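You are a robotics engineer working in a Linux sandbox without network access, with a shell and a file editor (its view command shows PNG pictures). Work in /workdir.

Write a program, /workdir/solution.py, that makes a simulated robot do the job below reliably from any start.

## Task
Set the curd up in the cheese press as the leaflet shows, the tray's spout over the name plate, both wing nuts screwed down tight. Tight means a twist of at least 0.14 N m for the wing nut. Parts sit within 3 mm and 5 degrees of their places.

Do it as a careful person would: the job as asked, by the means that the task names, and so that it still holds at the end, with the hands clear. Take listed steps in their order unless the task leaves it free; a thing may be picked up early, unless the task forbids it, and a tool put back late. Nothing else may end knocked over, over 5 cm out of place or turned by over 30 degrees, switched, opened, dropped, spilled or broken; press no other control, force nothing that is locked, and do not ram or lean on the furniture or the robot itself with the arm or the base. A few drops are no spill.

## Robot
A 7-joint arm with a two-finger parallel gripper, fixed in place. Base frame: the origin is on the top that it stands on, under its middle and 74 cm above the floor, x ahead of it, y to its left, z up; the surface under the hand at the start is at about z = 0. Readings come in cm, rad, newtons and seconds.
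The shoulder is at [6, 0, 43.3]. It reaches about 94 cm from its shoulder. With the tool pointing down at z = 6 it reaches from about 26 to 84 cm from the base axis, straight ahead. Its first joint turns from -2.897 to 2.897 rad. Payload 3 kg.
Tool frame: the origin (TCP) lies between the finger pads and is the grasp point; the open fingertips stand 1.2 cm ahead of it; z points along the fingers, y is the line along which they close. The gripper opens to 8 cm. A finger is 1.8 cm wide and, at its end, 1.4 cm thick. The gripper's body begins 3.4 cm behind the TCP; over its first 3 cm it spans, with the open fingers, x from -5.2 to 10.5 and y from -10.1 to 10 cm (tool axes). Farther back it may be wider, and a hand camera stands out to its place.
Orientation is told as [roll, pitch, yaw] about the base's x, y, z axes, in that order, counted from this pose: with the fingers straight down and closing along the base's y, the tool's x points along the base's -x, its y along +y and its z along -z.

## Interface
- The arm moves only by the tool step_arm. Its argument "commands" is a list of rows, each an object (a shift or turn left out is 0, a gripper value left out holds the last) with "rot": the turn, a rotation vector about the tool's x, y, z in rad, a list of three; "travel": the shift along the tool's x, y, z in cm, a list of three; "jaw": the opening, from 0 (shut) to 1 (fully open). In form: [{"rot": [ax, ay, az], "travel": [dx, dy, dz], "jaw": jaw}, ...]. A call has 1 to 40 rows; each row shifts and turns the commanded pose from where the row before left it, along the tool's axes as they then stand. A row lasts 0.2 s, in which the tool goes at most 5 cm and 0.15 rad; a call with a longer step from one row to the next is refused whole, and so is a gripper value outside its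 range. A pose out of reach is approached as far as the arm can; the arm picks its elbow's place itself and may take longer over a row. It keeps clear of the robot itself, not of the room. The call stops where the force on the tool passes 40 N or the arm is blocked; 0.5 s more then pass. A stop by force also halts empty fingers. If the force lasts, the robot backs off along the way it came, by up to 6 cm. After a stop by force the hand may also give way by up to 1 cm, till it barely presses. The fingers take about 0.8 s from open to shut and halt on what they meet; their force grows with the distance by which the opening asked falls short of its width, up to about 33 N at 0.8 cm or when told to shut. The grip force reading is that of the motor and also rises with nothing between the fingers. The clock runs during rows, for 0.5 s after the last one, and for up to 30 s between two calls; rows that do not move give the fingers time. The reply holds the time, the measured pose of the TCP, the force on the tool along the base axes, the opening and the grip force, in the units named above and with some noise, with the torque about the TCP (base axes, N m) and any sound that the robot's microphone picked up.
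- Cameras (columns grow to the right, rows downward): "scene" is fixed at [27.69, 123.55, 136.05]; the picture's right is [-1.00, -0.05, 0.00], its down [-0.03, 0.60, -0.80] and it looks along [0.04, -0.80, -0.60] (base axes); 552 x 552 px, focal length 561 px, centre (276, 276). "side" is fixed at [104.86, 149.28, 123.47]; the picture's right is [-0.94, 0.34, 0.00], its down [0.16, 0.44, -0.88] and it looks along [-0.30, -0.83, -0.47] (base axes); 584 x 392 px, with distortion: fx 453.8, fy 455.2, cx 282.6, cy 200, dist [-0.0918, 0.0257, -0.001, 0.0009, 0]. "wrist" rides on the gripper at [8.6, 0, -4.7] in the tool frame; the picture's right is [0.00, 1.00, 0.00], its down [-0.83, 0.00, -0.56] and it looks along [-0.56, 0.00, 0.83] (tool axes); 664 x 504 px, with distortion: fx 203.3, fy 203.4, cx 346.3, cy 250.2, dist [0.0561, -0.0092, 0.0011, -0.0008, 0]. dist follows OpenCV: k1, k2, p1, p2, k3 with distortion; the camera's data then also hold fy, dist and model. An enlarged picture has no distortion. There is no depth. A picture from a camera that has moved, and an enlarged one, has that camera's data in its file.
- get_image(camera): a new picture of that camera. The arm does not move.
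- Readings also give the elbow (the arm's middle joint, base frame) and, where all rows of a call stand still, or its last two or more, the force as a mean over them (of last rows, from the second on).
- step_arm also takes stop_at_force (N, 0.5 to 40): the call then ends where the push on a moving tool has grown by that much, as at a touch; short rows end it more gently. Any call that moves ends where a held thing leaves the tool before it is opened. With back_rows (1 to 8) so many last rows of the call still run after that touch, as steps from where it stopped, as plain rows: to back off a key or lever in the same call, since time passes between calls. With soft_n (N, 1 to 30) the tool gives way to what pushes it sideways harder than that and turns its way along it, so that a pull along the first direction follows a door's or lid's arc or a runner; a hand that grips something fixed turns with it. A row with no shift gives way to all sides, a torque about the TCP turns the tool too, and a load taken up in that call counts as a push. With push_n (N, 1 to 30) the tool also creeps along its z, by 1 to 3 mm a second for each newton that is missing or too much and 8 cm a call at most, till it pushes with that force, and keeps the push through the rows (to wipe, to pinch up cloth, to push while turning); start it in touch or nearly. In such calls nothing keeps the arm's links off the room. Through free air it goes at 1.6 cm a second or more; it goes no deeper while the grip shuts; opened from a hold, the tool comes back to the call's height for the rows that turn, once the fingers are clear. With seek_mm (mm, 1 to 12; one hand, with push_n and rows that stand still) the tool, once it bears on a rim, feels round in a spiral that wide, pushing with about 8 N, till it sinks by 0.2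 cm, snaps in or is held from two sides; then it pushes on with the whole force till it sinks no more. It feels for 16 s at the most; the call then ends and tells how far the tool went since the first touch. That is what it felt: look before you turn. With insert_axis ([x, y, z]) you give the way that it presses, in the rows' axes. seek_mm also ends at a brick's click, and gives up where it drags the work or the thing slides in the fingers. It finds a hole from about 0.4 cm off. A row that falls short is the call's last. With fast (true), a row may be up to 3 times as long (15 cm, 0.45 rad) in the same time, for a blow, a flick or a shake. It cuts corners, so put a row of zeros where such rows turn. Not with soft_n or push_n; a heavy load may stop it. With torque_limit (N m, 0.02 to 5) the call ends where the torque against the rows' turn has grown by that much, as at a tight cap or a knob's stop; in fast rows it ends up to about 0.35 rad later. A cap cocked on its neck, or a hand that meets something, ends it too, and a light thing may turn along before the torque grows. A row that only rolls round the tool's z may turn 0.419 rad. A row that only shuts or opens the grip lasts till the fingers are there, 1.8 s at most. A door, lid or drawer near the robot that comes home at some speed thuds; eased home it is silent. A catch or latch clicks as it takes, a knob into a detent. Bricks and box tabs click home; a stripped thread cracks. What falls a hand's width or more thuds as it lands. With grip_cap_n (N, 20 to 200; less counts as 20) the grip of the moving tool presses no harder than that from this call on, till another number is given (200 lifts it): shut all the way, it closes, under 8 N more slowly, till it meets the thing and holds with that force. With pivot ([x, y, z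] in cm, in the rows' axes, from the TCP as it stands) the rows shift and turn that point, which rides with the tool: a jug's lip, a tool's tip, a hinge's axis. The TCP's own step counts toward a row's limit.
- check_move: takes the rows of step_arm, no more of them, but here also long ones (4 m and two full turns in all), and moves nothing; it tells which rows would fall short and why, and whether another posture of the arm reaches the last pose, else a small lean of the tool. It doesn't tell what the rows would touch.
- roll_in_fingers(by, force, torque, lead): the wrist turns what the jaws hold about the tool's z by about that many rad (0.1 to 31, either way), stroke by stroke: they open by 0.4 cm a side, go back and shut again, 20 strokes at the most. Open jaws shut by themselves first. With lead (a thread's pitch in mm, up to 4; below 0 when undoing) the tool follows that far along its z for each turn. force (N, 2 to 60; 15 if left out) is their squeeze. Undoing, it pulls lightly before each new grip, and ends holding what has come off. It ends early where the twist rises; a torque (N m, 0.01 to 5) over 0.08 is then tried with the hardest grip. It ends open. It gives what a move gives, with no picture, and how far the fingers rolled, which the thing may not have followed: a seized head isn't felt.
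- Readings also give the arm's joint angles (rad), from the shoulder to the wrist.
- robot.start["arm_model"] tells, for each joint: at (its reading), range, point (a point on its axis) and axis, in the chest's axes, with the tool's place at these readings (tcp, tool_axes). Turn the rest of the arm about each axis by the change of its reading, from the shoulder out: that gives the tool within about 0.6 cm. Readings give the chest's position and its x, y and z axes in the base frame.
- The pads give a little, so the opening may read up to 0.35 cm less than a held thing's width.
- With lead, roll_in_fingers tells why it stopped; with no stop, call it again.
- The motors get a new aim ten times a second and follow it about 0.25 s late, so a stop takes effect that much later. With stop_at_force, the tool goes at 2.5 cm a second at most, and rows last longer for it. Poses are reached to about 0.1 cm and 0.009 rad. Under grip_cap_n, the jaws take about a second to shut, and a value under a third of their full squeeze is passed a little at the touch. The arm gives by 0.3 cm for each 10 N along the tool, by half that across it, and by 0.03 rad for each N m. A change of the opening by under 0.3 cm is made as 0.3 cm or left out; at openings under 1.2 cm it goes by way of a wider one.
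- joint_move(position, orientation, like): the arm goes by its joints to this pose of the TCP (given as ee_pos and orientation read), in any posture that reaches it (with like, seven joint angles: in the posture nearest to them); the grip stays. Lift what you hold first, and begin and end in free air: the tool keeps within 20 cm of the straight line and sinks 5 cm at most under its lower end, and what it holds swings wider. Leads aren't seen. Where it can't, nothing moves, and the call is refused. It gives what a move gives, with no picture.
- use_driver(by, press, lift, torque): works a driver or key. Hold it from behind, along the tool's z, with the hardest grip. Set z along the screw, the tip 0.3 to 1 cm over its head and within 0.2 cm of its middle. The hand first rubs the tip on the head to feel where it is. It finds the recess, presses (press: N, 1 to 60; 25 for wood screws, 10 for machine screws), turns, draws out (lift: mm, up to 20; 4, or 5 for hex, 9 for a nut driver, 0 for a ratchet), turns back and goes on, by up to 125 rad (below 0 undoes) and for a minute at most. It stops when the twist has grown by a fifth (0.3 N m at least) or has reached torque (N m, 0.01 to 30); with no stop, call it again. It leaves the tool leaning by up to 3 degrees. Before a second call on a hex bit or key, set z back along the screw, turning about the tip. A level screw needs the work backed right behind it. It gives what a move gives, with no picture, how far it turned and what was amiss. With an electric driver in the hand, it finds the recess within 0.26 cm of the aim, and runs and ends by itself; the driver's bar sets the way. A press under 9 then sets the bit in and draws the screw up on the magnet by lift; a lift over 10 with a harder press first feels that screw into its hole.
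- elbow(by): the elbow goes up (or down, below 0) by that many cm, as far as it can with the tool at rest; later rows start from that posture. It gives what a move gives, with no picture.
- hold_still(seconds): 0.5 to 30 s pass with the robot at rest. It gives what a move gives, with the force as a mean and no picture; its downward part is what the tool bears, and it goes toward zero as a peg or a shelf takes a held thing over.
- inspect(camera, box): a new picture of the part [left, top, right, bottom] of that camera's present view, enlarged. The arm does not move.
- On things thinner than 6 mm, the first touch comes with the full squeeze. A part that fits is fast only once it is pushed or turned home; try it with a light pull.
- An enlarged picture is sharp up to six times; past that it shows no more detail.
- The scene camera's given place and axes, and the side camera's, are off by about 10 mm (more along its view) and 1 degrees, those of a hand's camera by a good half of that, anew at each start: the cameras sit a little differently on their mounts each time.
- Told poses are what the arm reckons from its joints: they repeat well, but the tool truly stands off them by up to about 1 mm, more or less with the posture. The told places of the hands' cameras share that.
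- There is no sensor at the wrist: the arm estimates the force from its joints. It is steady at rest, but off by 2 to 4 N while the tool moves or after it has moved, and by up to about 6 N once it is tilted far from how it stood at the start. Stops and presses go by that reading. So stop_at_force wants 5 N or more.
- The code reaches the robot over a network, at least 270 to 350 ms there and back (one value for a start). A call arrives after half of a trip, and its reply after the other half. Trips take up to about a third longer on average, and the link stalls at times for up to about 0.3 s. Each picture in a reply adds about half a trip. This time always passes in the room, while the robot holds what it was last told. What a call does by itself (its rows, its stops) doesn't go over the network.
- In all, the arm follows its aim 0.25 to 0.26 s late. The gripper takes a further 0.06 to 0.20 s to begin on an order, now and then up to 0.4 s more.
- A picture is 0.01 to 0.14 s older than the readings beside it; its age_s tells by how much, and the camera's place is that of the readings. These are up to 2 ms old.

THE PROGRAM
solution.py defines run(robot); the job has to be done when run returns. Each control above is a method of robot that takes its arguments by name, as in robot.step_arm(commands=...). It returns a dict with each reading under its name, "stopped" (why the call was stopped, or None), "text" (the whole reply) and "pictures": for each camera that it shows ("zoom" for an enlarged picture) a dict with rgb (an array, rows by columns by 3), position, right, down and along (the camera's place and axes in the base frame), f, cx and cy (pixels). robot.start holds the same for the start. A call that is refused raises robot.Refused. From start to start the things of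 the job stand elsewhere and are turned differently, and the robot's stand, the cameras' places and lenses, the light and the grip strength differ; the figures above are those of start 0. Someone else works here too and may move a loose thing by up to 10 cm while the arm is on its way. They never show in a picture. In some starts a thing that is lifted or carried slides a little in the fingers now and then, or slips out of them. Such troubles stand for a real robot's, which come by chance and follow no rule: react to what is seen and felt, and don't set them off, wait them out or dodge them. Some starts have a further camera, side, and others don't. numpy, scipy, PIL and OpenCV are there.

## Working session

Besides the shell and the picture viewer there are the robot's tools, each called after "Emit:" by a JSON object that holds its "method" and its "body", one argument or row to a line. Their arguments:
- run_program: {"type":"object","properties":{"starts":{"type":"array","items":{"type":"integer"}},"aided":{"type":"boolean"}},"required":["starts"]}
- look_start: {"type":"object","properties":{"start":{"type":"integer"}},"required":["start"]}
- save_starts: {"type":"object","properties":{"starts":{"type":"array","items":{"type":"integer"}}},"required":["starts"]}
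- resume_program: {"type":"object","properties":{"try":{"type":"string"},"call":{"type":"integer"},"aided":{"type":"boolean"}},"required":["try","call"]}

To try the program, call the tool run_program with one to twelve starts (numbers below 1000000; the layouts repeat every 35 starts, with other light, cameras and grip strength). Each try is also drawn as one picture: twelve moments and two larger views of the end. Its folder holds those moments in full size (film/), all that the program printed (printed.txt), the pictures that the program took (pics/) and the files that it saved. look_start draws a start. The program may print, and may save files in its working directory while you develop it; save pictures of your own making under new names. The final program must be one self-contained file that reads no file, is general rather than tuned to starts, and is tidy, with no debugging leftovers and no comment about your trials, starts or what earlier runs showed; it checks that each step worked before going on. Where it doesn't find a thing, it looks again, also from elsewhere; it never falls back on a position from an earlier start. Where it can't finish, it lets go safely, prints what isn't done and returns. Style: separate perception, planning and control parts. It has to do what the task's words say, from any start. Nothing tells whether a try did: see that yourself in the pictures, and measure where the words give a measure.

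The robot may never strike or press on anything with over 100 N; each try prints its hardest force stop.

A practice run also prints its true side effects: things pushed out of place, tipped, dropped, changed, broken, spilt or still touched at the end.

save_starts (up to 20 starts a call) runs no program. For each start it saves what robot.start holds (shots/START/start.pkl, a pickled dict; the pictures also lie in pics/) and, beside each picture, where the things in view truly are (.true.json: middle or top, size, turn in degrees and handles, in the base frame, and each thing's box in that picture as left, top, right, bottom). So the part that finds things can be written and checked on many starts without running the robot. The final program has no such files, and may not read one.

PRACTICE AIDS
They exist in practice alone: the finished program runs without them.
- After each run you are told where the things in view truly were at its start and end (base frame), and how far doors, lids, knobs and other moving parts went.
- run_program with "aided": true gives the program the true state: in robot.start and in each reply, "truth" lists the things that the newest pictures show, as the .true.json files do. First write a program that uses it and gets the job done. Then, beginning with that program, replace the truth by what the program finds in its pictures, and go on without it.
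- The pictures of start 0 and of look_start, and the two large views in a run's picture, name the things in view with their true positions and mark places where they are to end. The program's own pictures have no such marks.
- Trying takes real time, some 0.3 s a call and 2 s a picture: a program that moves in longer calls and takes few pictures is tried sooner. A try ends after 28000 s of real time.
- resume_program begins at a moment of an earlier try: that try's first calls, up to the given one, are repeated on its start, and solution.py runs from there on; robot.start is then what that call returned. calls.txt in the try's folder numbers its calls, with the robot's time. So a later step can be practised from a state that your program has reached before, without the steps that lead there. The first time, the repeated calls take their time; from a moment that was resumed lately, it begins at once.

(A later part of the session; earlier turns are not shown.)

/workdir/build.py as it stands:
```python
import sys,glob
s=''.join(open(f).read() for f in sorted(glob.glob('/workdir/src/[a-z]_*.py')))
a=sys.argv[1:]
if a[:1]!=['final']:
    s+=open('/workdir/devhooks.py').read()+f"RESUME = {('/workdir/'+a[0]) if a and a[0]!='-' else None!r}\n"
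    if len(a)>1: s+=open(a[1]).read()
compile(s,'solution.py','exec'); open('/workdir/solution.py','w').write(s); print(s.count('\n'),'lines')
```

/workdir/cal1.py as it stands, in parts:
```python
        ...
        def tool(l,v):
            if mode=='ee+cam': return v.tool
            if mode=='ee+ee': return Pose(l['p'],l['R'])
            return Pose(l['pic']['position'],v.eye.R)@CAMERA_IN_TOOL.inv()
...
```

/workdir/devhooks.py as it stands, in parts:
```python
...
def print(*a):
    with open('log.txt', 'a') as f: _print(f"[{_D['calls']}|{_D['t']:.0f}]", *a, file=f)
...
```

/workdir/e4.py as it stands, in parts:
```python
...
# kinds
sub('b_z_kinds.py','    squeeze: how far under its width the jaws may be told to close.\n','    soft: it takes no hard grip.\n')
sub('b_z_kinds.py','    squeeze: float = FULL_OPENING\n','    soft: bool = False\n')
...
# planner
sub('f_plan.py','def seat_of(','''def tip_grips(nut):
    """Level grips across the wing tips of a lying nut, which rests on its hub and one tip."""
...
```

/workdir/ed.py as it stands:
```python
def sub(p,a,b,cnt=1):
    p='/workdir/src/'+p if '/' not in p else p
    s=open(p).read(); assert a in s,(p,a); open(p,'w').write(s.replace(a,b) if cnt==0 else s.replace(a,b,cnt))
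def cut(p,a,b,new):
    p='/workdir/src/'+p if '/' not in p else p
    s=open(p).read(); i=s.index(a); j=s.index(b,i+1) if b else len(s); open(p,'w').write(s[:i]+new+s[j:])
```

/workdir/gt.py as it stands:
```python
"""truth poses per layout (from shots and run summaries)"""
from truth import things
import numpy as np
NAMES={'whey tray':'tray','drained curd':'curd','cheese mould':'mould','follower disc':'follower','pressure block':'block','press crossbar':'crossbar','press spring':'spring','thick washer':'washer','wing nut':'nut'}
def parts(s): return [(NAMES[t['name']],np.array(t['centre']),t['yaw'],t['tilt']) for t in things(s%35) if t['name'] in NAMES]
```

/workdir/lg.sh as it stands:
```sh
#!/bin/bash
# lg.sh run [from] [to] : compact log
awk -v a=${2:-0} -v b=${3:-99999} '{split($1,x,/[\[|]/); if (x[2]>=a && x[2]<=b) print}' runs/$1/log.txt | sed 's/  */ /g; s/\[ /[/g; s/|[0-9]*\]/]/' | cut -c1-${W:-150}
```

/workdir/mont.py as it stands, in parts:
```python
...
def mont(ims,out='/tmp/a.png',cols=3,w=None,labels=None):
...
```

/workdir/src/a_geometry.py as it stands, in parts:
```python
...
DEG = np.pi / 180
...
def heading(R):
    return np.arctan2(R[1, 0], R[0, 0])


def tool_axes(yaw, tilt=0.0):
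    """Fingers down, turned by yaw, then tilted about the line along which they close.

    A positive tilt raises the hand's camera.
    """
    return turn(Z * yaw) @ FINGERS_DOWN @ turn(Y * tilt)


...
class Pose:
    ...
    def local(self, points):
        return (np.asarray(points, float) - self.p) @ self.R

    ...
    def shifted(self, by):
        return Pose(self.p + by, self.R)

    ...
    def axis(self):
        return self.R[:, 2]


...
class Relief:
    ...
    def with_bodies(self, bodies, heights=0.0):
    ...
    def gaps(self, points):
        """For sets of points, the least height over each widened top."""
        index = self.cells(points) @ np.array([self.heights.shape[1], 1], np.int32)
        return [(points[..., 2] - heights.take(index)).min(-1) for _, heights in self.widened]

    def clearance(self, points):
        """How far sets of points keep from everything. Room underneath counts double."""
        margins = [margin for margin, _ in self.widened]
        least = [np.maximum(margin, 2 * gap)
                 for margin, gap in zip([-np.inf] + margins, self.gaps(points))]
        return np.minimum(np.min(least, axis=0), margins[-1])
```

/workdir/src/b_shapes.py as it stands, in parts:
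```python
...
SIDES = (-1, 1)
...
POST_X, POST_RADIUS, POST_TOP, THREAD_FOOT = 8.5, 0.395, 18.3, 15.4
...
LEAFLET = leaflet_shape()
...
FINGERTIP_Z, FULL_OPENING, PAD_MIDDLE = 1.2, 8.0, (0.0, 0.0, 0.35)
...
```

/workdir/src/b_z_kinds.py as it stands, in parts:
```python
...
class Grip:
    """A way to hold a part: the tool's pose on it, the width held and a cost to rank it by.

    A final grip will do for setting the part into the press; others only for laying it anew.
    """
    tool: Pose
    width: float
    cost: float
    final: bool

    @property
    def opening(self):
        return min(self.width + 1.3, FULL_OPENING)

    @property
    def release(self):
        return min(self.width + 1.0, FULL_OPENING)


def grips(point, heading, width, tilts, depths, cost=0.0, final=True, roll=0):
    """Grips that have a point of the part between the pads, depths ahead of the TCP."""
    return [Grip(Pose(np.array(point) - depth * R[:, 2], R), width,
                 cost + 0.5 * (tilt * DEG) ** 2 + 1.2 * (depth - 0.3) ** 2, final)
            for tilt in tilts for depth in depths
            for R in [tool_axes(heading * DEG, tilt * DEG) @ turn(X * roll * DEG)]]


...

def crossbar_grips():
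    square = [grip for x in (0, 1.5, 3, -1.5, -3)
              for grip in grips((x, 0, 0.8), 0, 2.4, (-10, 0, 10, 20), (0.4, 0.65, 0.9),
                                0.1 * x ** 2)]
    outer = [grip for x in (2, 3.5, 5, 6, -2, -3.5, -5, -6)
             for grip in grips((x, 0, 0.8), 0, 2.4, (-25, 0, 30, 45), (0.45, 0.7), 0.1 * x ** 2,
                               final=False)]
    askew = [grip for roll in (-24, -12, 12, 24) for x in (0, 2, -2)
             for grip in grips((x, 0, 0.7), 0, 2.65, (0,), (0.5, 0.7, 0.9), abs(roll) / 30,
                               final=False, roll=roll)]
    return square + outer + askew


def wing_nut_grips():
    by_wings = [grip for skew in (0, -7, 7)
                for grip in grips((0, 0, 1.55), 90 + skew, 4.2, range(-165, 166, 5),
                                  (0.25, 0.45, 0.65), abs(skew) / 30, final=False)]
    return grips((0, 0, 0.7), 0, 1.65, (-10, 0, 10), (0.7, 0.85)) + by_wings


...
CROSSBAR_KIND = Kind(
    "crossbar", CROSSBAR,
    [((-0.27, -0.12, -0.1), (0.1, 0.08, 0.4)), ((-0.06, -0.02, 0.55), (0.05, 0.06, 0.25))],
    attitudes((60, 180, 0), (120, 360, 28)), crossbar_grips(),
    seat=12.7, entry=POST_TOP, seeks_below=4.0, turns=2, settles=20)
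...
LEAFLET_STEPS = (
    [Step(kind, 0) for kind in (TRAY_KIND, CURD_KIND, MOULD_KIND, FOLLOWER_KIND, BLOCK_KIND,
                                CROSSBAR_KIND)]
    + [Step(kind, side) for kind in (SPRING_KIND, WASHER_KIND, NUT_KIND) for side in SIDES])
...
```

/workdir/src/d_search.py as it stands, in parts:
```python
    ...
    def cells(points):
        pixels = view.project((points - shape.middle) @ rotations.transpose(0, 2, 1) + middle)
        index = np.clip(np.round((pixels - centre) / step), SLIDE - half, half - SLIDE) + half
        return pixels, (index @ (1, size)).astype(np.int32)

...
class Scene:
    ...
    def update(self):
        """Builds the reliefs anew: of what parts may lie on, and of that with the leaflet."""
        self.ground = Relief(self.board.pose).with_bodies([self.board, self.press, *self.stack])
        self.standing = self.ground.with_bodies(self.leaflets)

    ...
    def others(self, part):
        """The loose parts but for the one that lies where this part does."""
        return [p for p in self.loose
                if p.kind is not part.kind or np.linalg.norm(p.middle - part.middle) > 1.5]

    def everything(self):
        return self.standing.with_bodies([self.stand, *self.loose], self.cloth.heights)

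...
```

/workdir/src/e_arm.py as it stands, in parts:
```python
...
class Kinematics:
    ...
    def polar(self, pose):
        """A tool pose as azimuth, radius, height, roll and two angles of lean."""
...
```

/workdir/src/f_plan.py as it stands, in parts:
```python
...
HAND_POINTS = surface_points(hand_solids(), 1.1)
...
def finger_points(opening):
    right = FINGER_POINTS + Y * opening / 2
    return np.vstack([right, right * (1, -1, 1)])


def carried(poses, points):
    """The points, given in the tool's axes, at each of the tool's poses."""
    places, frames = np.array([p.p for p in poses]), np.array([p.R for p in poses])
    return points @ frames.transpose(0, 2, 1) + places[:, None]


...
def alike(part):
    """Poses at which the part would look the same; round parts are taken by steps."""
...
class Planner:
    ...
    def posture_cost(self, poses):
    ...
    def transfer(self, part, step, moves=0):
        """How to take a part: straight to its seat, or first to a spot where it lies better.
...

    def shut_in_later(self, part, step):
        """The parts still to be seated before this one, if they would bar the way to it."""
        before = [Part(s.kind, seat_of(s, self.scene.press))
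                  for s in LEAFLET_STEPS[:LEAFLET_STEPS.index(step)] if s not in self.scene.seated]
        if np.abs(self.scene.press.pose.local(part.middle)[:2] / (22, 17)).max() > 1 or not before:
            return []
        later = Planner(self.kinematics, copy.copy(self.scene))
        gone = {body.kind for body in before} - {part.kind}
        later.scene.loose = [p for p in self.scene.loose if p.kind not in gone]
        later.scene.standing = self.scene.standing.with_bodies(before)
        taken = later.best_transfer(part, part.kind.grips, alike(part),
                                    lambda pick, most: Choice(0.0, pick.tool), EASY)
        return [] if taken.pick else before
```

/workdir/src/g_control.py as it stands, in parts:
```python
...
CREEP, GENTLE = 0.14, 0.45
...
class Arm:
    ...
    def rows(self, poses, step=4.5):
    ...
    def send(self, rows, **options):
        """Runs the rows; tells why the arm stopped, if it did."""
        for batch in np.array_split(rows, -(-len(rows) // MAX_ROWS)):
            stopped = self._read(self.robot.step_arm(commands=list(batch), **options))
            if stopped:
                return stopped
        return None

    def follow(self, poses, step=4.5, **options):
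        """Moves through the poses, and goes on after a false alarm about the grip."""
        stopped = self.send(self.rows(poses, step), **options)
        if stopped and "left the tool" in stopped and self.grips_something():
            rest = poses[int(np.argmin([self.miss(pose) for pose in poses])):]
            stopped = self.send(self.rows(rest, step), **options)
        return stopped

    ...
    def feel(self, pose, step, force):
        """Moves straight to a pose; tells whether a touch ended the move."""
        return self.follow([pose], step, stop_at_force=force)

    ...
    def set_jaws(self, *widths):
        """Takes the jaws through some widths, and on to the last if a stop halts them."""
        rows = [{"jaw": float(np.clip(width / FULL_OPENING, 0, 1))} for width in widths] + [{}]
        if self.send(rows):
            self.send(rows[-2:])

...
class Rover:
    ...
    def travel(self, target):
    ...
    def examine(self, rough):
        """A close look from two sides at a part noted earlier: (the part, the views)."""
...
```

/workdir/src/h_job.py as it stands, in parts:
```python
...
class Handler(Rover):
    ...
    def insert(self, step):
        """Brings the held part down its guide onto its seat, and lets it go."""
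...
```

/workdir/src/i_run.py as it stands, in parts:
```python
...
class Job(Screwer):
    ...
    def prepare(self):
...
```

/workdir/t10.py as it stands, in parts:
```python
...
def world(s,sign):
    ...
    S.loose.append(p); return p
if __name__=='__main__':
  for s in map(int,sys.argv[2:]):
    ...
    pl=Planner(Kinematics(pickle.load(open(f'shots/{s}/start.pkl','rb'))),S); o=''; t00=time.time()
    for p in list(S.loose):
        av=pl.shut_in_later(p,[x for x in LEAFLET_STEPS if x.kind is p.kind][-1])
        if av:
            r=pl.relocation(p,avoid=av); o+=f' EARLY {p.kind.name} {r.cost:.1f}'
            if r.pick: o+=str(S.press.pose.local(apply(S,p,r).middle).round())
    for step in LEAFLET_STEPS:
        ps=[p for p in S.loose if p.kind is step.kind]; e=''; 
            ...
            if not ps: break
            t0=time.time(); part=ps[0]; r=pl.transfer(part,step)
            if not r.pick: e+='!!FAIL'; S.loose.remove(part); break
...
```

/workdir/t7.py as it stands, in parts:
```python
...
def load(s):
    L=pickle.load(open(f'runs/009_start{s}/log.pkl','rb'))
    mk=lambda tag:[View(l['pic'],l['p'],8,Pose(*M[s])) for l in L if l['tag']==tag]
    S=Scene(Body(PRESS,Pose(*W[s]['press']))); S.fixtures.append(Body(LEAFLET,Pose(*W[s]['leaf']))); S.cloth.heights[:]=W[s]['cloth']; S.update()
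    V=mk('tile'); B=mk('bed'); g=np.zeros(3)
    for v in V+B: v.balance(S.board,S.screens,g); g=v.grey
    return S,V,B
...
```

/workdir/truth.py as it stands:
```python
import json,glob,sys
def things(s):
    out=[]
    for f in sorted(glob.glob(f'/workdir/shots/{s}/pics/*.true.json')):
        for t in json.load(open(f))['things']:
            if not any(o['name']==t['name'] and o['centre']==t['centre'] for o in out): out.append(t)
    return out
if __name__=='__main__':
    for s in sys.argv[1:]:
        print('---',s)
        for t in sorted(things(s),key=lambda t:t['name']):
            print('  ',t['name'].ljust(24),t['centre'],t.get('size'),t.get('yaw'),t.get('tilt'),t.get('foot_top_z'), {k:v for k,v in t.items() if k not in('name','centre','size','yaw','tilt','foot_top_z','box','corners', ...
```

```bash
cd /workdir; python3 - <<'E'
from ed import *
cut('/workdir/t10.py','    for p in list(S.loose):','    for step in LEAFLET','''    for p in list(S.loose):
        if pl.shut_in_later(p,[x for x in LEAFLET_STEPS if x.kind is p.kind][-1]): o+=f' EARLY-{p.kind.name}'
''')
sub('/workdir/t10.py','r=pl.transfer(part,step)','r=pl.transfer(part,step,rep)')
E
python3 summ.py | head -35 | cut -c1-200; (OMP_NUM_THREADS=1 python3 t10.py 1 $(seq 0 17) > /tmp/p1.txt 2>&1 &  OMP_NUM_THREADS=1 python3 t10.py 1 $(seq 18 34) > /tmp/p2.txt 2>&1; wait); cat /tmp/p1.txt /tmp/p2.txt
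```

```text
 0 bed[49.9, 1.8]-135 rob[37, -34] T[-20,7] M[-14,-13] C[-31,6] F[-32,-19]t19 B[3,17] X[1,-16] S[15,6]z2.6 S[21,13]z2.6 N[33,-6]t90z2.1 N[26,-8]z2.3 
 1 bed[53.3, 12.4]-135 rob[46, -29] T[-20,7] M[-18,-10] C[-31,5] F[-37,-16]t12 B[27,12] X[-9,-19]t6 S[15,5]z2.6 S[22,-4]z2.6 N[15,-19]t111z1.2 N[30,-8]t90z2.1 
 2 bed[49.9, 1.8]-135 rob[37, -34] T[-20,7] M[-17,-6] C[-32,-2] F[-23,-22] B[23,17]t90 X[2,-17] S[11,9]z2.6 S[-3,9]z2.6 N[25,-6]t90z2.1 N[34,-7]t90z2.1 
 3 bed[24.0, 46.5]-90 rob[46, -24] T[-20,7] M[-16,-17] C[-31,2] F[-26,-21]t13 B[31,11] X[2,-17] S[-3,11]z2.6 S[15,5]z2.6 N[-15,-6]t90z2.1 N[25,-7]t90z2.1 
 4 bed[53.4, 12.4]-135 rob[47, -29] T[-20,7] M[-32,2] C[-8,-12] F[-35,-12]t22 B[23,13] X[5,-18]t8 S[19,-2]z2.6 S[1,16]z1.4 N[29,-2]t90z2.0 N[32,-8]t90z2.0 
 5 bed[24.0, 46.5]-90 rob[46, -24] T[-20,7] M[-18,-7] C[-30,0] F[-25,-19]t25 B[33,18] X[4,-16] S[5,10]z2.6 S[16,-2]z2.6 N[25,7]t90z2.1 N[26,-9]z2.3 
 6 bed[34.0, 41.5]-90 rob[42, -34] T[-20,7] M[-17,-13] C[-33,-6] F[-28,-21] B[25,11] X[3,-14] S[8,10]z2.6 S[16,14]z2.6 N[29,-1]t90z2.0 N[24,-8]t90z2.0 
 7 bed[56.9, 8.8]-135 rob[46, -34] T[-20,7] M[-16,-16] C[-33,-1] F[-37,-16] B[33,10] X[0,-14] S[-7,12]z2.6 S[9,16]t90z0.8 N[2,-18]t90z2.1 N[30,-8]t90z2.1 
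 8 bed[34.0, 36.5]-90 rob[36, -34] T[-20,7] M[-18,-7] C[-33,-1] F[-34,-17] B[33,8] X[-17,-18] S[20,-3]z2.6 S[1,13]z2.6 N[3,-19]t108z1.2 N[30,-8]t90z2.1 
 9 bed[53.4, 5.3]-135 rob[42, -34] T[-20,7] M[-18,-12] C[-34,-1] F[-33,-21]t13 B[22,13] X[-3,-19]t29 S[16,5]z2.6 S[16,-3]z2.6 N[1,-15]t90z2.1 N[26,-8]z2.3 
10 bed[34.0, 36.5]-90 rob[36, -34] T[-20,7] M[-22,-6] C[-32,3] F[-38,-8] B[26,13] X[2,-14] S[22,6]z2.6 N[-11,-10]t90z2.1 N[35,-7]t79z1.0 
11 bed[29.0, 41.5]-90 rob[42, -29] T[-20,7] M[-33,6] C[-30,-3] F[-28,-22] B[30,13] X[-3,-15] S[-11,16]z1.4 S[19,6]z2.6 N[33,0]t90z2.1 N[31,-7]t90z2.1 
12 bed[49.9, 1.8]-135 rob[37, -34] T[-20,9] M[-19,-20]t14 C[-22,-5] F[-35,-15]t18 B[27,11] X[3,-12] S[2,11]z2.6 S[9,9]z2.6 N[-5,-18]t90z2.1 N[33,-7]t90z2.1 
13 bed[49.8, 8.8]-135 rob[41, -29] T[-20,7] M[-18,-11] C[-30,-4] F[-30,-15] B[32,16]t22 X[-3,-13] S[-15,-3]z2.6 S[10,12]z2.6 N[24,-7]t90z2.1 N[32,-8]t90z2.1 
14 bed[34.0, 16.5]-90 rob[16, -34] T[-20,7] M[-18,-15] C[-31,9] F[-36,-14]t17 B[28,9] X[-1,-16] S[13,11]z2.6 S[17,-4]z2.6 N[30,0]t90z2.1 N[33,-7]t90z2.1 
15 bed[34.0, 36.5]-90 rob[36, -34] T[-20,7] M[-18,-10] C[-31,7] F[-30,-21] B[24,8] X[-2,-16] S[21,15]z1.4 S[9,16]z1.4 N[35,4]t122z1.2 N[30,-7]t90z2.1 
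16 bed[34.0, 46.5]-90 rob[46, -34] T[-20,7] M[-31,6] C[-19,-8] F[-31,-16] B[30,17] X[1,-19]t34 S[-7,9]z2.6 S[2,13]z2.6 N[33,0]t90z2.1 N[28,-7]t90z2.1 
17 bed[56.9, 15.9]-135 rob[51, -29] T[-20,7] M[-20,-13] C[-36,-1]t20 F[-37,-14]t14 B[27,13] X[3,-16] S[21,-3]z2.6 S[19,16]z1.4 N[32,-3]t90z2.1 N[32,-7]t90z2.1 
18 bed[49.8, 8.8]-135 rob[41, -29] T[-19,3] M[-20,-18] C[-33,-2] F[-34,-19]t18 B[28,13] X[-2,-21] S[-13,12]z2.6 S[1,17]t90z0.8 N[29,3]t90z2.1 N[26,-8]z2.3 
19 bed[34.0, 41.5]-90 rob[42, -34] T[-20,7] M[-20,-8] C[-30,-3] F[-31,-15] B[25,14] X[0,-19]t12 S[12,11]z2.6 S[4,16]t90z0.8 N[-12,-10]t90z2.1 N[35,-8]t94z1.0 
20 bed[34.0, 16.5]-90 rob[16, -34] T[-20,7] M[-17,-19]t18 C[-19,-8] F[-36,-17]t14 B[32,11] X[0,-14] S[12,11]z2.6 S[17,11]z2.6 N[-3,-18]t66z1.2 N[26,-9]z2.3 
21 bed[29.0, 41.5]-90 rob[42, -29] T[-20,7] M[-21,-11] C[-33,7] F[-35,-10]t22 B[22,12] X[2,-18]t7 S[18,6]z2.6 S[-10,16]z1.4 N[15,-15]t90z2.0 N[26,-9]z2.3 
22 bed[17.8, 72.6]-178 rob[20, 72] T[-20,7] M[-5,8] C[-15,-6] F[0,-1] B[-23,56] X[4,35]t7 S[-32,25]t90z0.8 S[-11,45]z2.6 N[1,19]t90z2.0 N[-6,52]z2.3 
23 bed[34.0, 41.5]-90 rob[42, -34] T[-20,7] M[-18,-10] C[-30,7] F[-33,-12] B[25,17]t90 X[-10,-21] S[-1,12]z2.6 S[6,12]z2.6 N[3,-12]t90z2.1 N[26,-9]z2.3 
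24 bed[34.0, 31.5]-90 rob[31, -34] T[-20,7] M[-17,-15] C[-33,-3] F[-28,-20]t14 B[30,9] X[5,-19]t8 S[1,14]z2.6 S[17,11]z2.6 N[27,-4]t90z2.1 N[26,-9]z2.3 
25 bed[46.3, -1.8]-135 rob[31, -34] T[-20,7] M[-20,-11] C[-30,7] F[-33,-19]t23 B[32,9] X[0,-14] S[-1,9]z2.6 S[7,12]z2.6 N[9,-19]t80z1.0 N[26,-9]z2.3 
26 bed[53.4, 5.3]-135 rob[42, -34] T[-20,7] M[-16,-5] C[-27,-7] F[-29,-19]t22 B[28,12] X[-1,-17] S[0,12]z2.6 S[10,12]z2.6 N[-2,-9]t90z2.1 N[26,-8]z2.3 
27 bed[10.6, 63.1]-164 rob[28, 58] T[-20,7] M[-1,7] C[-27,-5] F[-6,-13]t18 B[-14,59] X[0,24] S[-15,47]z2.6 S[-24,41]t90z0.8 N[4,57]t84z1.0 N[4,49]z2.3 
28 bed[34.0, 36.5]-90 rob[36, -34] T[-20,7] M[-18,-15] C[-33,6] F[-31,-18] B[30,17]t90 X[-3,-18] S[5,13]z2.6 S[19,12]z2.6 N[26,-4]t90z2.1 N[26,-9]z2.3 
29 bed[29.0, 41.5]-90 rob[42, -29] T[-20,7] M[-20,-7] C[-33,1] F[-30,-15] B[32,16]t21 X[-10,-20]t28 S[11,12]z2.6 S[-4,16]t90z0.8 N[33,8]t90z2.0 N[26,-9]z2.3 
30 bed[34.0, 36.5]-90 rob[36, -34] T[-20,7] M[-21,-12] C[-30,3] F[-33,-20]t16 B[30,13] X[2,-16] S[4,13]z2.6 S[-6,12]z2.6 N[29,4]t90z2.1 N[29,-8]t90z2.1 
31 bed[34.0, 41.5]-90 rob[42, -34] T[-20,7] M[-17,-7] C[-31,0] F[-26,-21]t13 B[26,14] X[-1,-18] S[-4,11]z2.6 S[15,-4]z2.6 N[32,-5]t90z2.0 N[26,-9]z2.3 
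32 bed[29.0, 41.5]-90 rob[42, -29] T[-22,7] M[-18,-5] C[-36,-2]t22 F[-33,-19]t22 B[29,12] X[1,-19]t21 S[20,-4]z2.6 S[-4,14]z2.6 N[30,2]t90z2.1 N[29,-8]t90z2.1 
33 bed[56.9, 8.8]-135 rob[46, -34] T[-19,3] M[-16,-17] C[-33,0] F[-36,-12]t17 B[28,11] X[5,-17] S[6,16]z1.4 S[16,-3]z2.6 N[28,1]t90z2.1 N[26,-9]z2.3 
34 bed[49.8, 15.9]-135 rob[46, -24] T[-20,7] M[-19,-9] C[-33,5] F[-37,-14] B[28,14] X[-4,-17] S[21,16]z1.4 S[-8,10]z2.6 N[17,-6]t90z2.1 N[26,-8]z2.3 
0  win(0.8+0.5)P>6 9s
2  win(0.8+1.0)P>18 win(3.1+0.4)>90(0.9+1.3)P>18 17s
3  win(0.8+1.0)P>18 win(2.2+0.3)P>90(1.0+0.2)[5s]P>6 17s
4  fol(0.3+3.2) win(2.8+3.0)>24 win(0.8+0.5)P>6 11s
5  win(0.7+0.8)P>12 win(0.6+0.2)>0 12s
6  win(1.8+0.1)P>90(0.9+0.2)P>6 win(0.8+0.5)P>12 14s
7  cro(5.2+0.3)>5 spr(5.3+0.2) win(1.0+0.2)P>6 win(0.8+0.6)P>12 14s
8  win(3.2+0.1)P>108(1.4+0.5)[4s]P>12 win(3.4+0.4)>90(0.8+1.3)P>18 19s
9  cro(2.8+0.2)>5 win(2.5+2.7)P>24 10s
11  win(0.8+0.4)P>6 win(3.7+0.5)>90(1.0+0.9)P>12 14s
12  EARLY-crossbar cro(6.2+0.2)>5 win(0.9+0.2)[4s]P>6 win(3.2+0.4)>90(0.9+1.3)P>18 17s
13  win(0.9+1.0)P>18 win(3.9+0.7)>90(0.7+1.3)P>18 15s
14  EARLY-crossbar cro!!FAIL win(1.7+3.6)P>24 win(2.6+0.3)>90(0.8+0.6)P>12 17s
15  win(2.9+0.1)P>122(0.9+1.5)P>18 win(3.4+0.4)>90(0.8+1.5)P>18 19s
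16  cro(2.1+0.5)>9 win(1.3+2.7)P>24 win(0.8+0.5)P>12 12s
17  cur(3.5+0.1)[32s]P>20 fol(2.4+0.1)P>14 win(0.8+0.4)P>6 win(2.9+0.5)>90(0.8+1.8)P>24 50s
18  cro!!FAIL win(1.9+0.2)P>90(0.8+1.4)P>18 12s
19  EARLY-wing nut win(1.5+0.2)P>90(0.8+1.0)P>12 win(3.6+0.1)P>94(0.8+0.3)P>6 15s
20  EARLY-crossbar cro(7.7+0.2)>5 win(4.6+0.1)P>66(0.8+0.4)P>6 win(3.7+1.3) 13s
21  win(0.7+0.9)P>12(0.1+0.1)>0 win(0.5+0.1)>0 10s
23  EARLY-wing nut cro!!FAIL win(1.8+0.2)P>90(0.8+1.0)P>12 11s
24  win(1.9+0.1)P>90(1.2+1.0)P>18 win(4.2+0.2) 12s
25  cro(5.1+0.2)>5 win(2.4+0.3)P>80(0.8+0.5)[4s]P>6 win(0.5+0.1)>0 14s
26  win(3.6+0.7)>90(0.7+1.3)P>18 12s
28  win(0.9+0.5)P>6 win(3.8+0.2) 10s
29  cro(3.1+0.2)>5 win(0.8+0.4)P>6 win(0.5+0.1)>0 11s
30  win(0.9+0.4)P>6 win(0.7+0.9)P>12 11s
31  win(0.8+0.3)P>6 9s
32  win(0.8+0.4)P>6 win(2.1+0.5)P>90(0.7+1.0)P>12 13s
33  fol(0.5+3.3) win(0.9+0.3)P>6 10s
34  EARLY-wing nut win(1.8+0.2)P>90(0.8+0.5)[5s]P>12 14sException ignored on flushing sys.stdout:
BrokenPipeError: [Errno 32] Broken pipe
```

```bash
cd /workdir; cat > t17.py <<'E'
from t10 import *
def top(S,label,extra=()):
    h=S.everything().heights; im=cv2.applyColorMap(np.uint8(np.clip(h/12,0,1)**.6*255),cv2.COLORMAP_VIRIDIS)[...,::-1].copy()
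    R=S.everything()
    for pts,c in extra:
        for i,j in R.cells(pts): cv2.circle(im,(int(j),int(i)),1,c,-1)
    im=np.ascontiguousarray(im.transpose(1,0,2)[::-1][220:740,90:900]); cv2.putText(im,label,(10,30),0,1,(255,255,255),2); return im
if __name__=='__main__':
    ims=[]
    for s in map(int,sys.argv[1:]):
        S=world(s,1)
        for step in LEAFLET_STEPS[:5]:
            S.loose=[p for p in S.loose if p.kind is not step.kind]; S.seated[step]=Pose([0,0,step.kind.seat])
        S.update(); ims.append(top(S,str(s)))
    mont(ims,cols=2)
E
python3 t17.py 14 18 23 12 20 7
```

```text
(no output)
```

View /tmp/a.png

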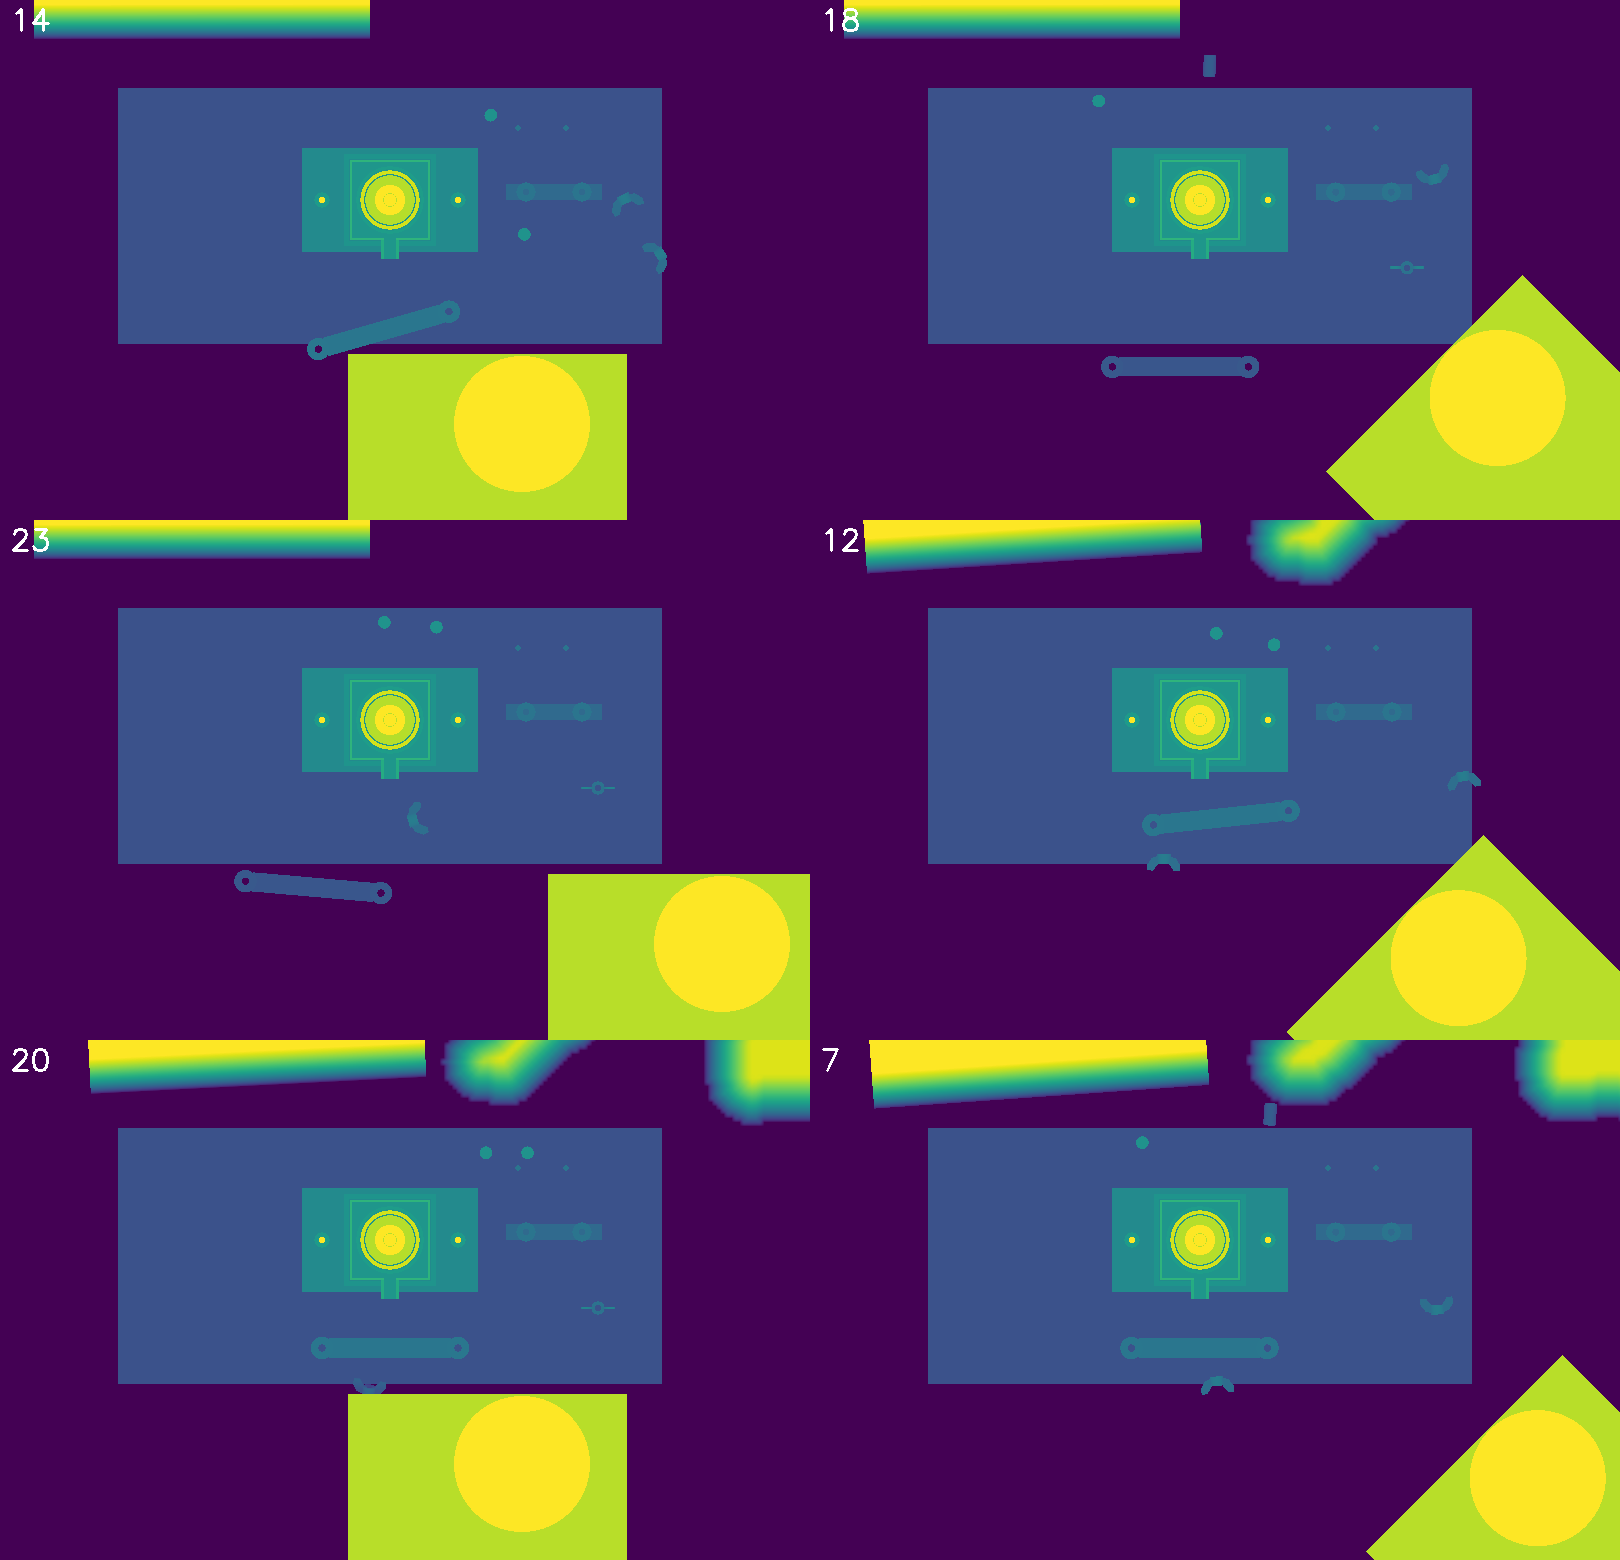

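```bash
cd /workdir; cat > /tmp/q.py <<'E'
import sys; sys.path.insert(0,'/workdir')
from t10 import *
for s in (18,23,14):
    S=world(s,1)
    for step in LEAFLET_STEPS[:5]:
        S.loose=[p for p in S.loose if p.kind is not step.kind]; S.seated[step]=Pose([0,0,step.kind.seat])
    S.update(); pl=Planner(Kinematics(pickle.load(open(f'shots/{s}/start.pkl','rb'))),S)
    part=[p for p in S.loose if p.kind is CROSSBAR_KIND][0]; print(s,S.press.pose.local(part.pose([[-8.5,0,0],[8.5,0,0]])).round(2).tolist())
    F=S.standing.with_bodies(S.others(part)); H=F.with_bodies([S.stand,part]); rows=[]
    for g in part.kind.grips:
        for pose in alike(part):
            T=pose@g.tool
            if T.axis[2]>-.3: continue
            f=F.clearance(carried([T],finger_points(g.opening)))[0]; sh=F.gaps(carried([T],finger_points(g.width)))[0][0]; h=H.clearance(carried([T],HAND_POINTS))[0]-.35
            rows.append((min(f,h,3*sh),f,sh,h,pl.posture_cost([T])[0],g.tool.p.round(2).tolist(),g.tool.axis.round(2).tolist()))
    for r in sorted(rows,key=lambda r:-r[0])[:5]: print('  ',np.round(r[1:5],2),r[5:])
E
python3 /tmp/q.py
```

```text
18 [[6.03, -20.86, 0.0], [-10.97, -20.86, 0.0]]
   [-0.59 -0.16  1.15  0.33] ([0.0, -0.19, 1.58], [0.0, 0.21, -0.98])
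   [-0.59 -0.16  1.15  0.34] ([2.0, -0.19, 1.58], [0.0, 0.21, -0.98])
   [-0.59 -0.16  1.15  0.33] ([-2.0, -0.19, 1.58], [0.0, 0.21, -0.98])
   [-0.59 -0.16  1.15  0.33] ([0.0, 0.19, 1.58], [0.0, -0.21, -0.98])
   [-0.59 -0.16  1.15  0.33] ([2.0, 0.19, 1.58], [0.0, -0.21, -0.98])
23 [[-18.07, -20.16, 0.0], [-1.13, -21.64, 0.0]]
   [0.   0.07 0.42 0.  ] ([4.7, 0.0, 1.43], [0.42, 0.0, -0.91])
   [0.   0.05 1.15 0.  ] ([5.0, 0.0, 1.25], [0.0, 0.0, -1.0])
   [0.   0.3  1.15 0.  ] ([5.0, 0.0, 1.5], [0.0, 0.0, -1.0])
   [0.   0.04 1.15  inf] ([5.35, 0.0, 1.41], [-0.5, 0.0, -0.87])
   [0.   0.07 0.42 0.  ] ([5.7, 0.0, 1.43], [0.42, 0.0, -0.91])
14 [[-8.97, -18.64, 1.2], [7.37, -13.96, 1.2]]
   [-0.03 -0.01 -0.35  0.02] ([6.49, 0.0, 1.29], [-0.71, 0.0, -0.71])
   [-1.89 -0.68 -5.01  0.22] ([2.0, -0.37, 1.52], [0.0, 0.41, -0.91])
   [-1.89 -0.68 -5.01  0.13] ([-2.0, 0.37, 1.52], [0.0, -0.41, -0.91])
   [-2.26 -0.87 -5.13  0.23] ([2.0, -0.28, 1.34], [0.0, 0.41, -0.91])
   [-2.26 -0.87 -5.13  0.14] ([-2.0, 0.28, 1.34], [0.0, -0.41, -0.91])
```

```bash
cd /workdir; cat > x_a.py <<'E'
def _exp(s):
    s.prepare(); arm=s.arm
    part=[p for p in s.scene.loose if p.kind is CROSSBAR_KIND][0]
    part,_=s.examine(part)
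    for N,along in ((3,0),(6,0),(3,6.5)):
        side=part.pose.R[:,1]*np.sign(part.pose.R[:,1]@(s.scene.press.pose.R[:,1]))*(-1 if N==3 and not along else 1)
        top=part.pose([along,0,1.35]) if part.pose.axis[2]>0 else part.pose([along,0,0.05])
        h=heading(part.pose.R)+np.pi/2; az=s.kinematics.polar(part.pose)[0]
        h=az+(h-az+np.pi/2)%np.pi-np.pi/2
        tool=Pose(top+FINGERTIP_Z*Z,tool_axes(h)); arm.set_jaws(0.0); s.travel(tool.shifted(3*Z))
        arm.feel(tool.shifted(.4*Z),GENTLE,6); arm.feel(tool.shifted(-.2*Z),CREEP,5); print('touch',arm.tool.p-tool.p,arm.force)
        a=arm.tool.p
        arm.send(arm.rows([arm.tool.shifted(2.0*side)],0.2),push_n=N); print('drag',N,arm.tool.p-a,arm.force)
        arm.follow([arm.tool.shifted(3*Z)],1.0); old=part
        part,_=s.examine(part); print('moved',part.middle-old.middle,'turn',(heading(part.pose.R)-heading(old.pose.R))/DEG)
Job.run=_exp
E
python3 build.py runs/018_start41/state_24.pkl x_a.py
```

```text
2825 lines
```

Emit:
{"method": "resume_program", "body": {
  "try": "018_start41",
  "call": 24
}}

```text
start 41: the program ran to its end; ended at 149 s after 47 calls; force stops 0; side effects: none; picture: runs/025_start41/film.png
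truly, at the start (base frame, cm): whey tray middle [40.8, 61.5, 2.3], turned -90.0 degrees; drained curd middle [28.1, 74.9, 3.6], turned -171.0 degrees; cheese mould middle [21.1, 58.6, 4.5], turned -78.0 degrees; follower disc middle [12.7, 70.0, 1.6], turned 108.0 degrees; pressure block middle [45.5, 16.2, 2.6], turned -68.0 degrees; press crossbar middle [19.5, 38.4, 1.9], turned -117.0 degrees; press spring middle [44.1, 33.9, 2.6], turned 124.0 degrees; thick washer middle [35.0, 24.5, 2.3], turned -90.0 degrees; press spring middle [47.6, 26.0, 2.6], turned -173.0 degrees; thick washer middle [35.0, 17.5, 2.3], turned -90.0 degrees; wing nut middle [33.4, 12.8, 2.0], turned 36.0 degrees; wing nut middle [25.7, 17.3, 2.0], turned 97.0 degrees; cheese press bed middle [34.0, 41.5, 9.7], turned -90.0 degrees; grey dairy board middle [32.0, 41.5, 1.3], turned -90.0 degrees; yellow t-shirt middle [60.8, 25.5, 3.2], its own corners (two of the hem, then the upper outer ends) [[54.7, 25.2, 0.2], [60.1, 25.7, 0.1], [64.2, 15.4, 0.1], [55.8, 33.3, 0.1]], the middle of its top edge [69.1, 24.6, 0.3], 19% lying open
truly, at the end (base frame, cm): whey tray middle [40.8, 61.5, 2.3], turned -90.0 degrees; drained curd middle [28.1, 74.9, 3.6], turned -171.0 degrees; cheese mould middle [21.1, 58.6, 4.5], turned -78.0 degrees; follower disc middle [12.7, 70.0, 1.6], turned 108.0 degrees; pressure block middle [45.5, 16.2, 2.6], turned -68.0 degrees; press crossbar middle [20.8, 37.9, 1.9], turned -123.0 degrees; press spring middle [44.1, 33.9, 2.6], turned 124.0 degrees; thick washer middle [35.0, 24.5, 2.3], turned -90.0 degrees; press spring middle [47.6, 26.0, 2.6], turned -173.0 degrees; thick washer middle [35.0, 17.5, 2.3], turned -90.0 degrees; wing nut middle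 [33.4, 12.8, 2.0], turned 36.0 degrees; wing nut middle [25.7, 17.3, 2.0], turned 97.0 degrees; cheese press bed middle [34.0, 41.5, 9.7], turned -90.0 degrees; grey dairy board middle [32.0, 41.5, 1.3], turned -90.0 degrees
```

```bash
cd /workdir; ./lg.sh 025_start41
```

```text
[30] exam crossbar at [3.11 -14.48 1.89] axis [-0. 0. 1.] [0.59, 0.57]
[34] STOP row 5: F [19.61, 38.46, 3.84] [-1.4, -1.8, 0.4]
[34] touch [0.05 -0.01 0.09] [-1.4 -1.8 0.4]
[35] drag 3 [-1.84 1.03 0.02] [-1.1 0. -0.1]
[42] exam crossbar at [2.94 -14.86 1.91] axis [-0. 0. 1.] [0.61, 0.64]
[42] moved [-0.38 0.17 0.02] turn -1.4537945760424853
[47] STOP row 5: F [19.12, 38.63, 3.88] [0.2, -1.9, -0.1]
[47] touch [-0.06 -0.01 0.11] [0.2 -1.9 -0.1]
[48] drag 6 [1.64 -0.73 -0.03] [-6.4 2.5 6.3]
[55] exam crossbar at [3.46 -13.54 1.91] axis [-0. 0. 1.] [0.68, 0.64]
[55] moved [1.32 -0.52 -0.01] turn -1.8164329123700507
[60] STOP row 4: F [23.8, 43.72, 3.86] [-1.8, -2.0, -0.6]
[60] touch [0. 0. 0.09] [-1.8 -2. -0.6]
[61] drag 3 [1.69 -1.03 -0.02] [-5.6 -1.7 3.1]
[68] exam crossbar at [3.64 -13.18 1.92] axis [-0. 0. 1.] [0.64, 0.63]
[68] moved [0.35 -0.18 0.01] turn -3.0464015692676045
[68] The press is set up, and both wing nuts are tight.
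[71] END cpu 12
```

```bash
cd /workdir; python3 - <<'E'
from ed import *
sub('b_z_kinds.py','''    A final grip will do for setting the part into the press; others only for laying it anew.
    """''','''    A final grip will do for setting the part into the press; others only for laying it anew.
    The fingers come to the part wider open than it is by a margin.
    """''')
sub('b_z_kinds.py','''    final: bool

''','''    final: bool
    margin: float = 1.3

''')
sub('b_z_kinds.py','min(self.width + 1.3, FULL_OPENING)','min(self.width + self.margin, FULL_OPENING)')
sub('b_z_kinds.py','cost=0.0, final=True, roll=0):','cost=0.0, final=True, roll=0, margin=1.3):')
sub('b_z_kinds.py','(depth - 0.3) ** 2, final)','(depth - 0.3) ** 2, final, margin)')
cut('b_z_kinds.py','def crossbar_grips():','def wing_nut_grips','''def crossbar_grips():
    found = []
    for x, margin in itertools.product((0, 1.5, 3, -1.5, -3), (1.3, 0.7)):
        found += grips((x, 0, 0.8), 0, 2.4, (-10, 0, 10, 20), (0.4, 0.65, 0.9),
                       0.1 * x ** 2 + 1.3 - margin, margin=margin)
    for x, side, margin in itertools.product((2, 4, 6, POST_X), SIDES, (1.3, 0.7)):
        found += grips((side * x, 0, 0.8), 0, 2.8 if x == POST_X else 2.4, (-45, -25, 0, 30, 45),
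                       (0.45, 0.7, 0.9), 0.07 * x ** 2 + 1.3 - margin, False, margin=margin)
    for x, roll in itertools.product((0, 2, -2), (-24, -12, 12, 24)):
        found += grips((x, 0, 0.7), 0, 2.65, (0,), (0.5, 0.7, 0.9), abs(roll) / 30, False, roll)
    # Beside the board's edge, one fingertip stays over the board and one goes down to the table.
    for x, side, roll in itertools.product((0, 3, -3, 5.5, -5.5), SIDES, (8, 12, 16, 19)):
        found += grips((x, 0, 0.78), 0, 2.6, (0,), (0.52 + 0.03 * roll,),
                       0.07 * x ** 2 + roll / 12, False, side * roll, 0.7)
    return found


''')
E
OMP_NUM_THREADS=1 python3 t10.py 1 7 12 14 18 20 23 25
```

```text
7  cro(3.5+0.1)>0 spr(5.3+0.2) win(1.0+0.2)[4s]P>6 win(0.8+0.6)P>12 15s
12  cro(3.8+0.1)>0 win(0.9+0.2)[4s]P>6 win(3.2+0.4)>90(0.9+1.3)P>18 19s
14  EARLY-crossbar cro(6.6+0.2)>5 win(1.7+3.6)P>24 win(2.6+0.3)>90(0.8+0.6)P>12 18s
18  cro!!FAIL win(1.9+0.2)P>90(0.8+1.4)P>18 12s
20  cro(4.1+0.2)>5 win(4.6+0.1)P>66(0.8+0.4)P>6 win(3.7+1.3) 15s
23  EARLY-wing nut cro(3.9+0.5) win(1.8+0.2)P>90(0.8+1.0)P>12 11s
25  cro(3.6+0.1)>0 win(2.4+0.3)P>80(0.8+0.5)P>6 win(0.5+0.1)>0 14s
```

```bash
cd /workdir; sed -i 's/for s in (18,23,14)/for s in (18,14)/' /tmp/q.py; python3 /tmp/q.py; python3 - <<'E'
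import sys; sys.path.insert(0,'/workdir')
from truth import things
for t in things(18):
    if t['name'] in('press crossbar','grey dairy board','cheese press bed'): print(t)
E
```

```text
18 [[6.03, -20.86, 0.0], [-10.97, -20.86, 0.0]]
   [-0.33 -0.09  1.15  0.33] ([0.0, -0.18, 1.64], [0.0, 0.21, -0.98])
   [-0.33 -0.09  1.15  0.33] ([0.0, 0.18, 1.64], [0.0, -0.21, -0.98])
   [-0.33 -0.09  1.15  0.34] ([3.0, -0.18, 1.64], [0.0, 0.21, -0.98])
   [-0.33 -0.09  1.15  0.32] ([3.0, 0.18, 1.64], [0.0, -0.21, -0.98])
   [-0.33 -0.09  1.15  0.32] ([-3.0, -0.18, 1.64], [0.0, 0.21, -0.98])
14 [[-8.97, -18.64, 1.2], [7.37, -13.96, 1.2]]
   [0.43 0.22 0.52 0.05] ([8.95, 0.0, 1.58], [-0.5, 0.0, -0.87])
   [0.43 0.22 0.52 0.05] ([8.95, 0.0, 1.58], [-0.5, 0.0, -0.87])
   [0.26 0.13 1.15 0.01] ([9.14, 0.0, 1.44], [-0.71, 0.0, -0.71])
   [0.26 0.13 1.15 0.01] ([9.14, 0.0, 1.44], [-0.71, 0.0, -0.71])
   [0.51 0.25 0.15 0.06] ([-8.88, 0.0, 1.62], [0.42, 0.0, -0.91])
{'name': 'press crossbar', 'centre': [36.8, 25.3, 0.7], 'size': [19.8, 2.8, 1.4], 'yaw': 45.0, 'tilt': 0, 'foot_top_z': [0.0, 1.4], 'box': [345, 307, 423, 362]}
{'name': 'cheese press bed', 'centre': [49.8, 8.8, 9.7], 'size': [22.0, 13.0, 17.1], 'yaw': -135.0, 'tilt': 0, 'foot_top_z': [1.2, 18.3], 'box': [252, 190, 374, 312]}
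{'name': 'grey dairy board', 'centre': [48.4, 10.3, 1.3], 'size': [68.0, 32.0, 2.5], 'yaw': -135.0, 'tilt': 0, 'foot_top_z': [0.0, 2.5], 'box': [132, 207, 484, 399]}
```

```bash
cd /workdir; python3 - <<'E'
from ed import *
cut('b_z_kinds.py','    for x, side, roll in itertools.product((0, 3, -3, 5.5','    return found','''    for x, side, roll in itertools.product((0, 3, -3, 5.5, -5.5), SIDES, (11.5, 13)):
        found += grips((x, 0, 0.09 + 3.0 * np.sin(roll * DEG)), 0, 2.45, (0,), (FINGERTIP_Z,),
                       0.07 * x ** 2 + roll / 6, False, side * roll, 0.7)
''')
cut('f_plan.py','\n    def shut_in_later',None,'')
cut('/workdir/t10.py','    for p in list(S.loose):','    for step in LEAFLET','')
E
OMP_NUM_THREADS=1 python3 t10.py 1 18 23; python3 build.py;  python3 mock.py runs/010_start6/survey_41.pkl 6; tail -2 /tmp/mock/log.txt
```

```text
18  cro(5.1+0.2)>5 win(1.9+0.2)P>90(0.8+1.4)P>18 11s
23  cro(3.9+0.5) win(1.8+0.2)P>90(0.8+1.0)P>12 11s
2801 lines
[603|650] The press is set up, and both wing nuts are tight.
[606|651] END cpu 46
```

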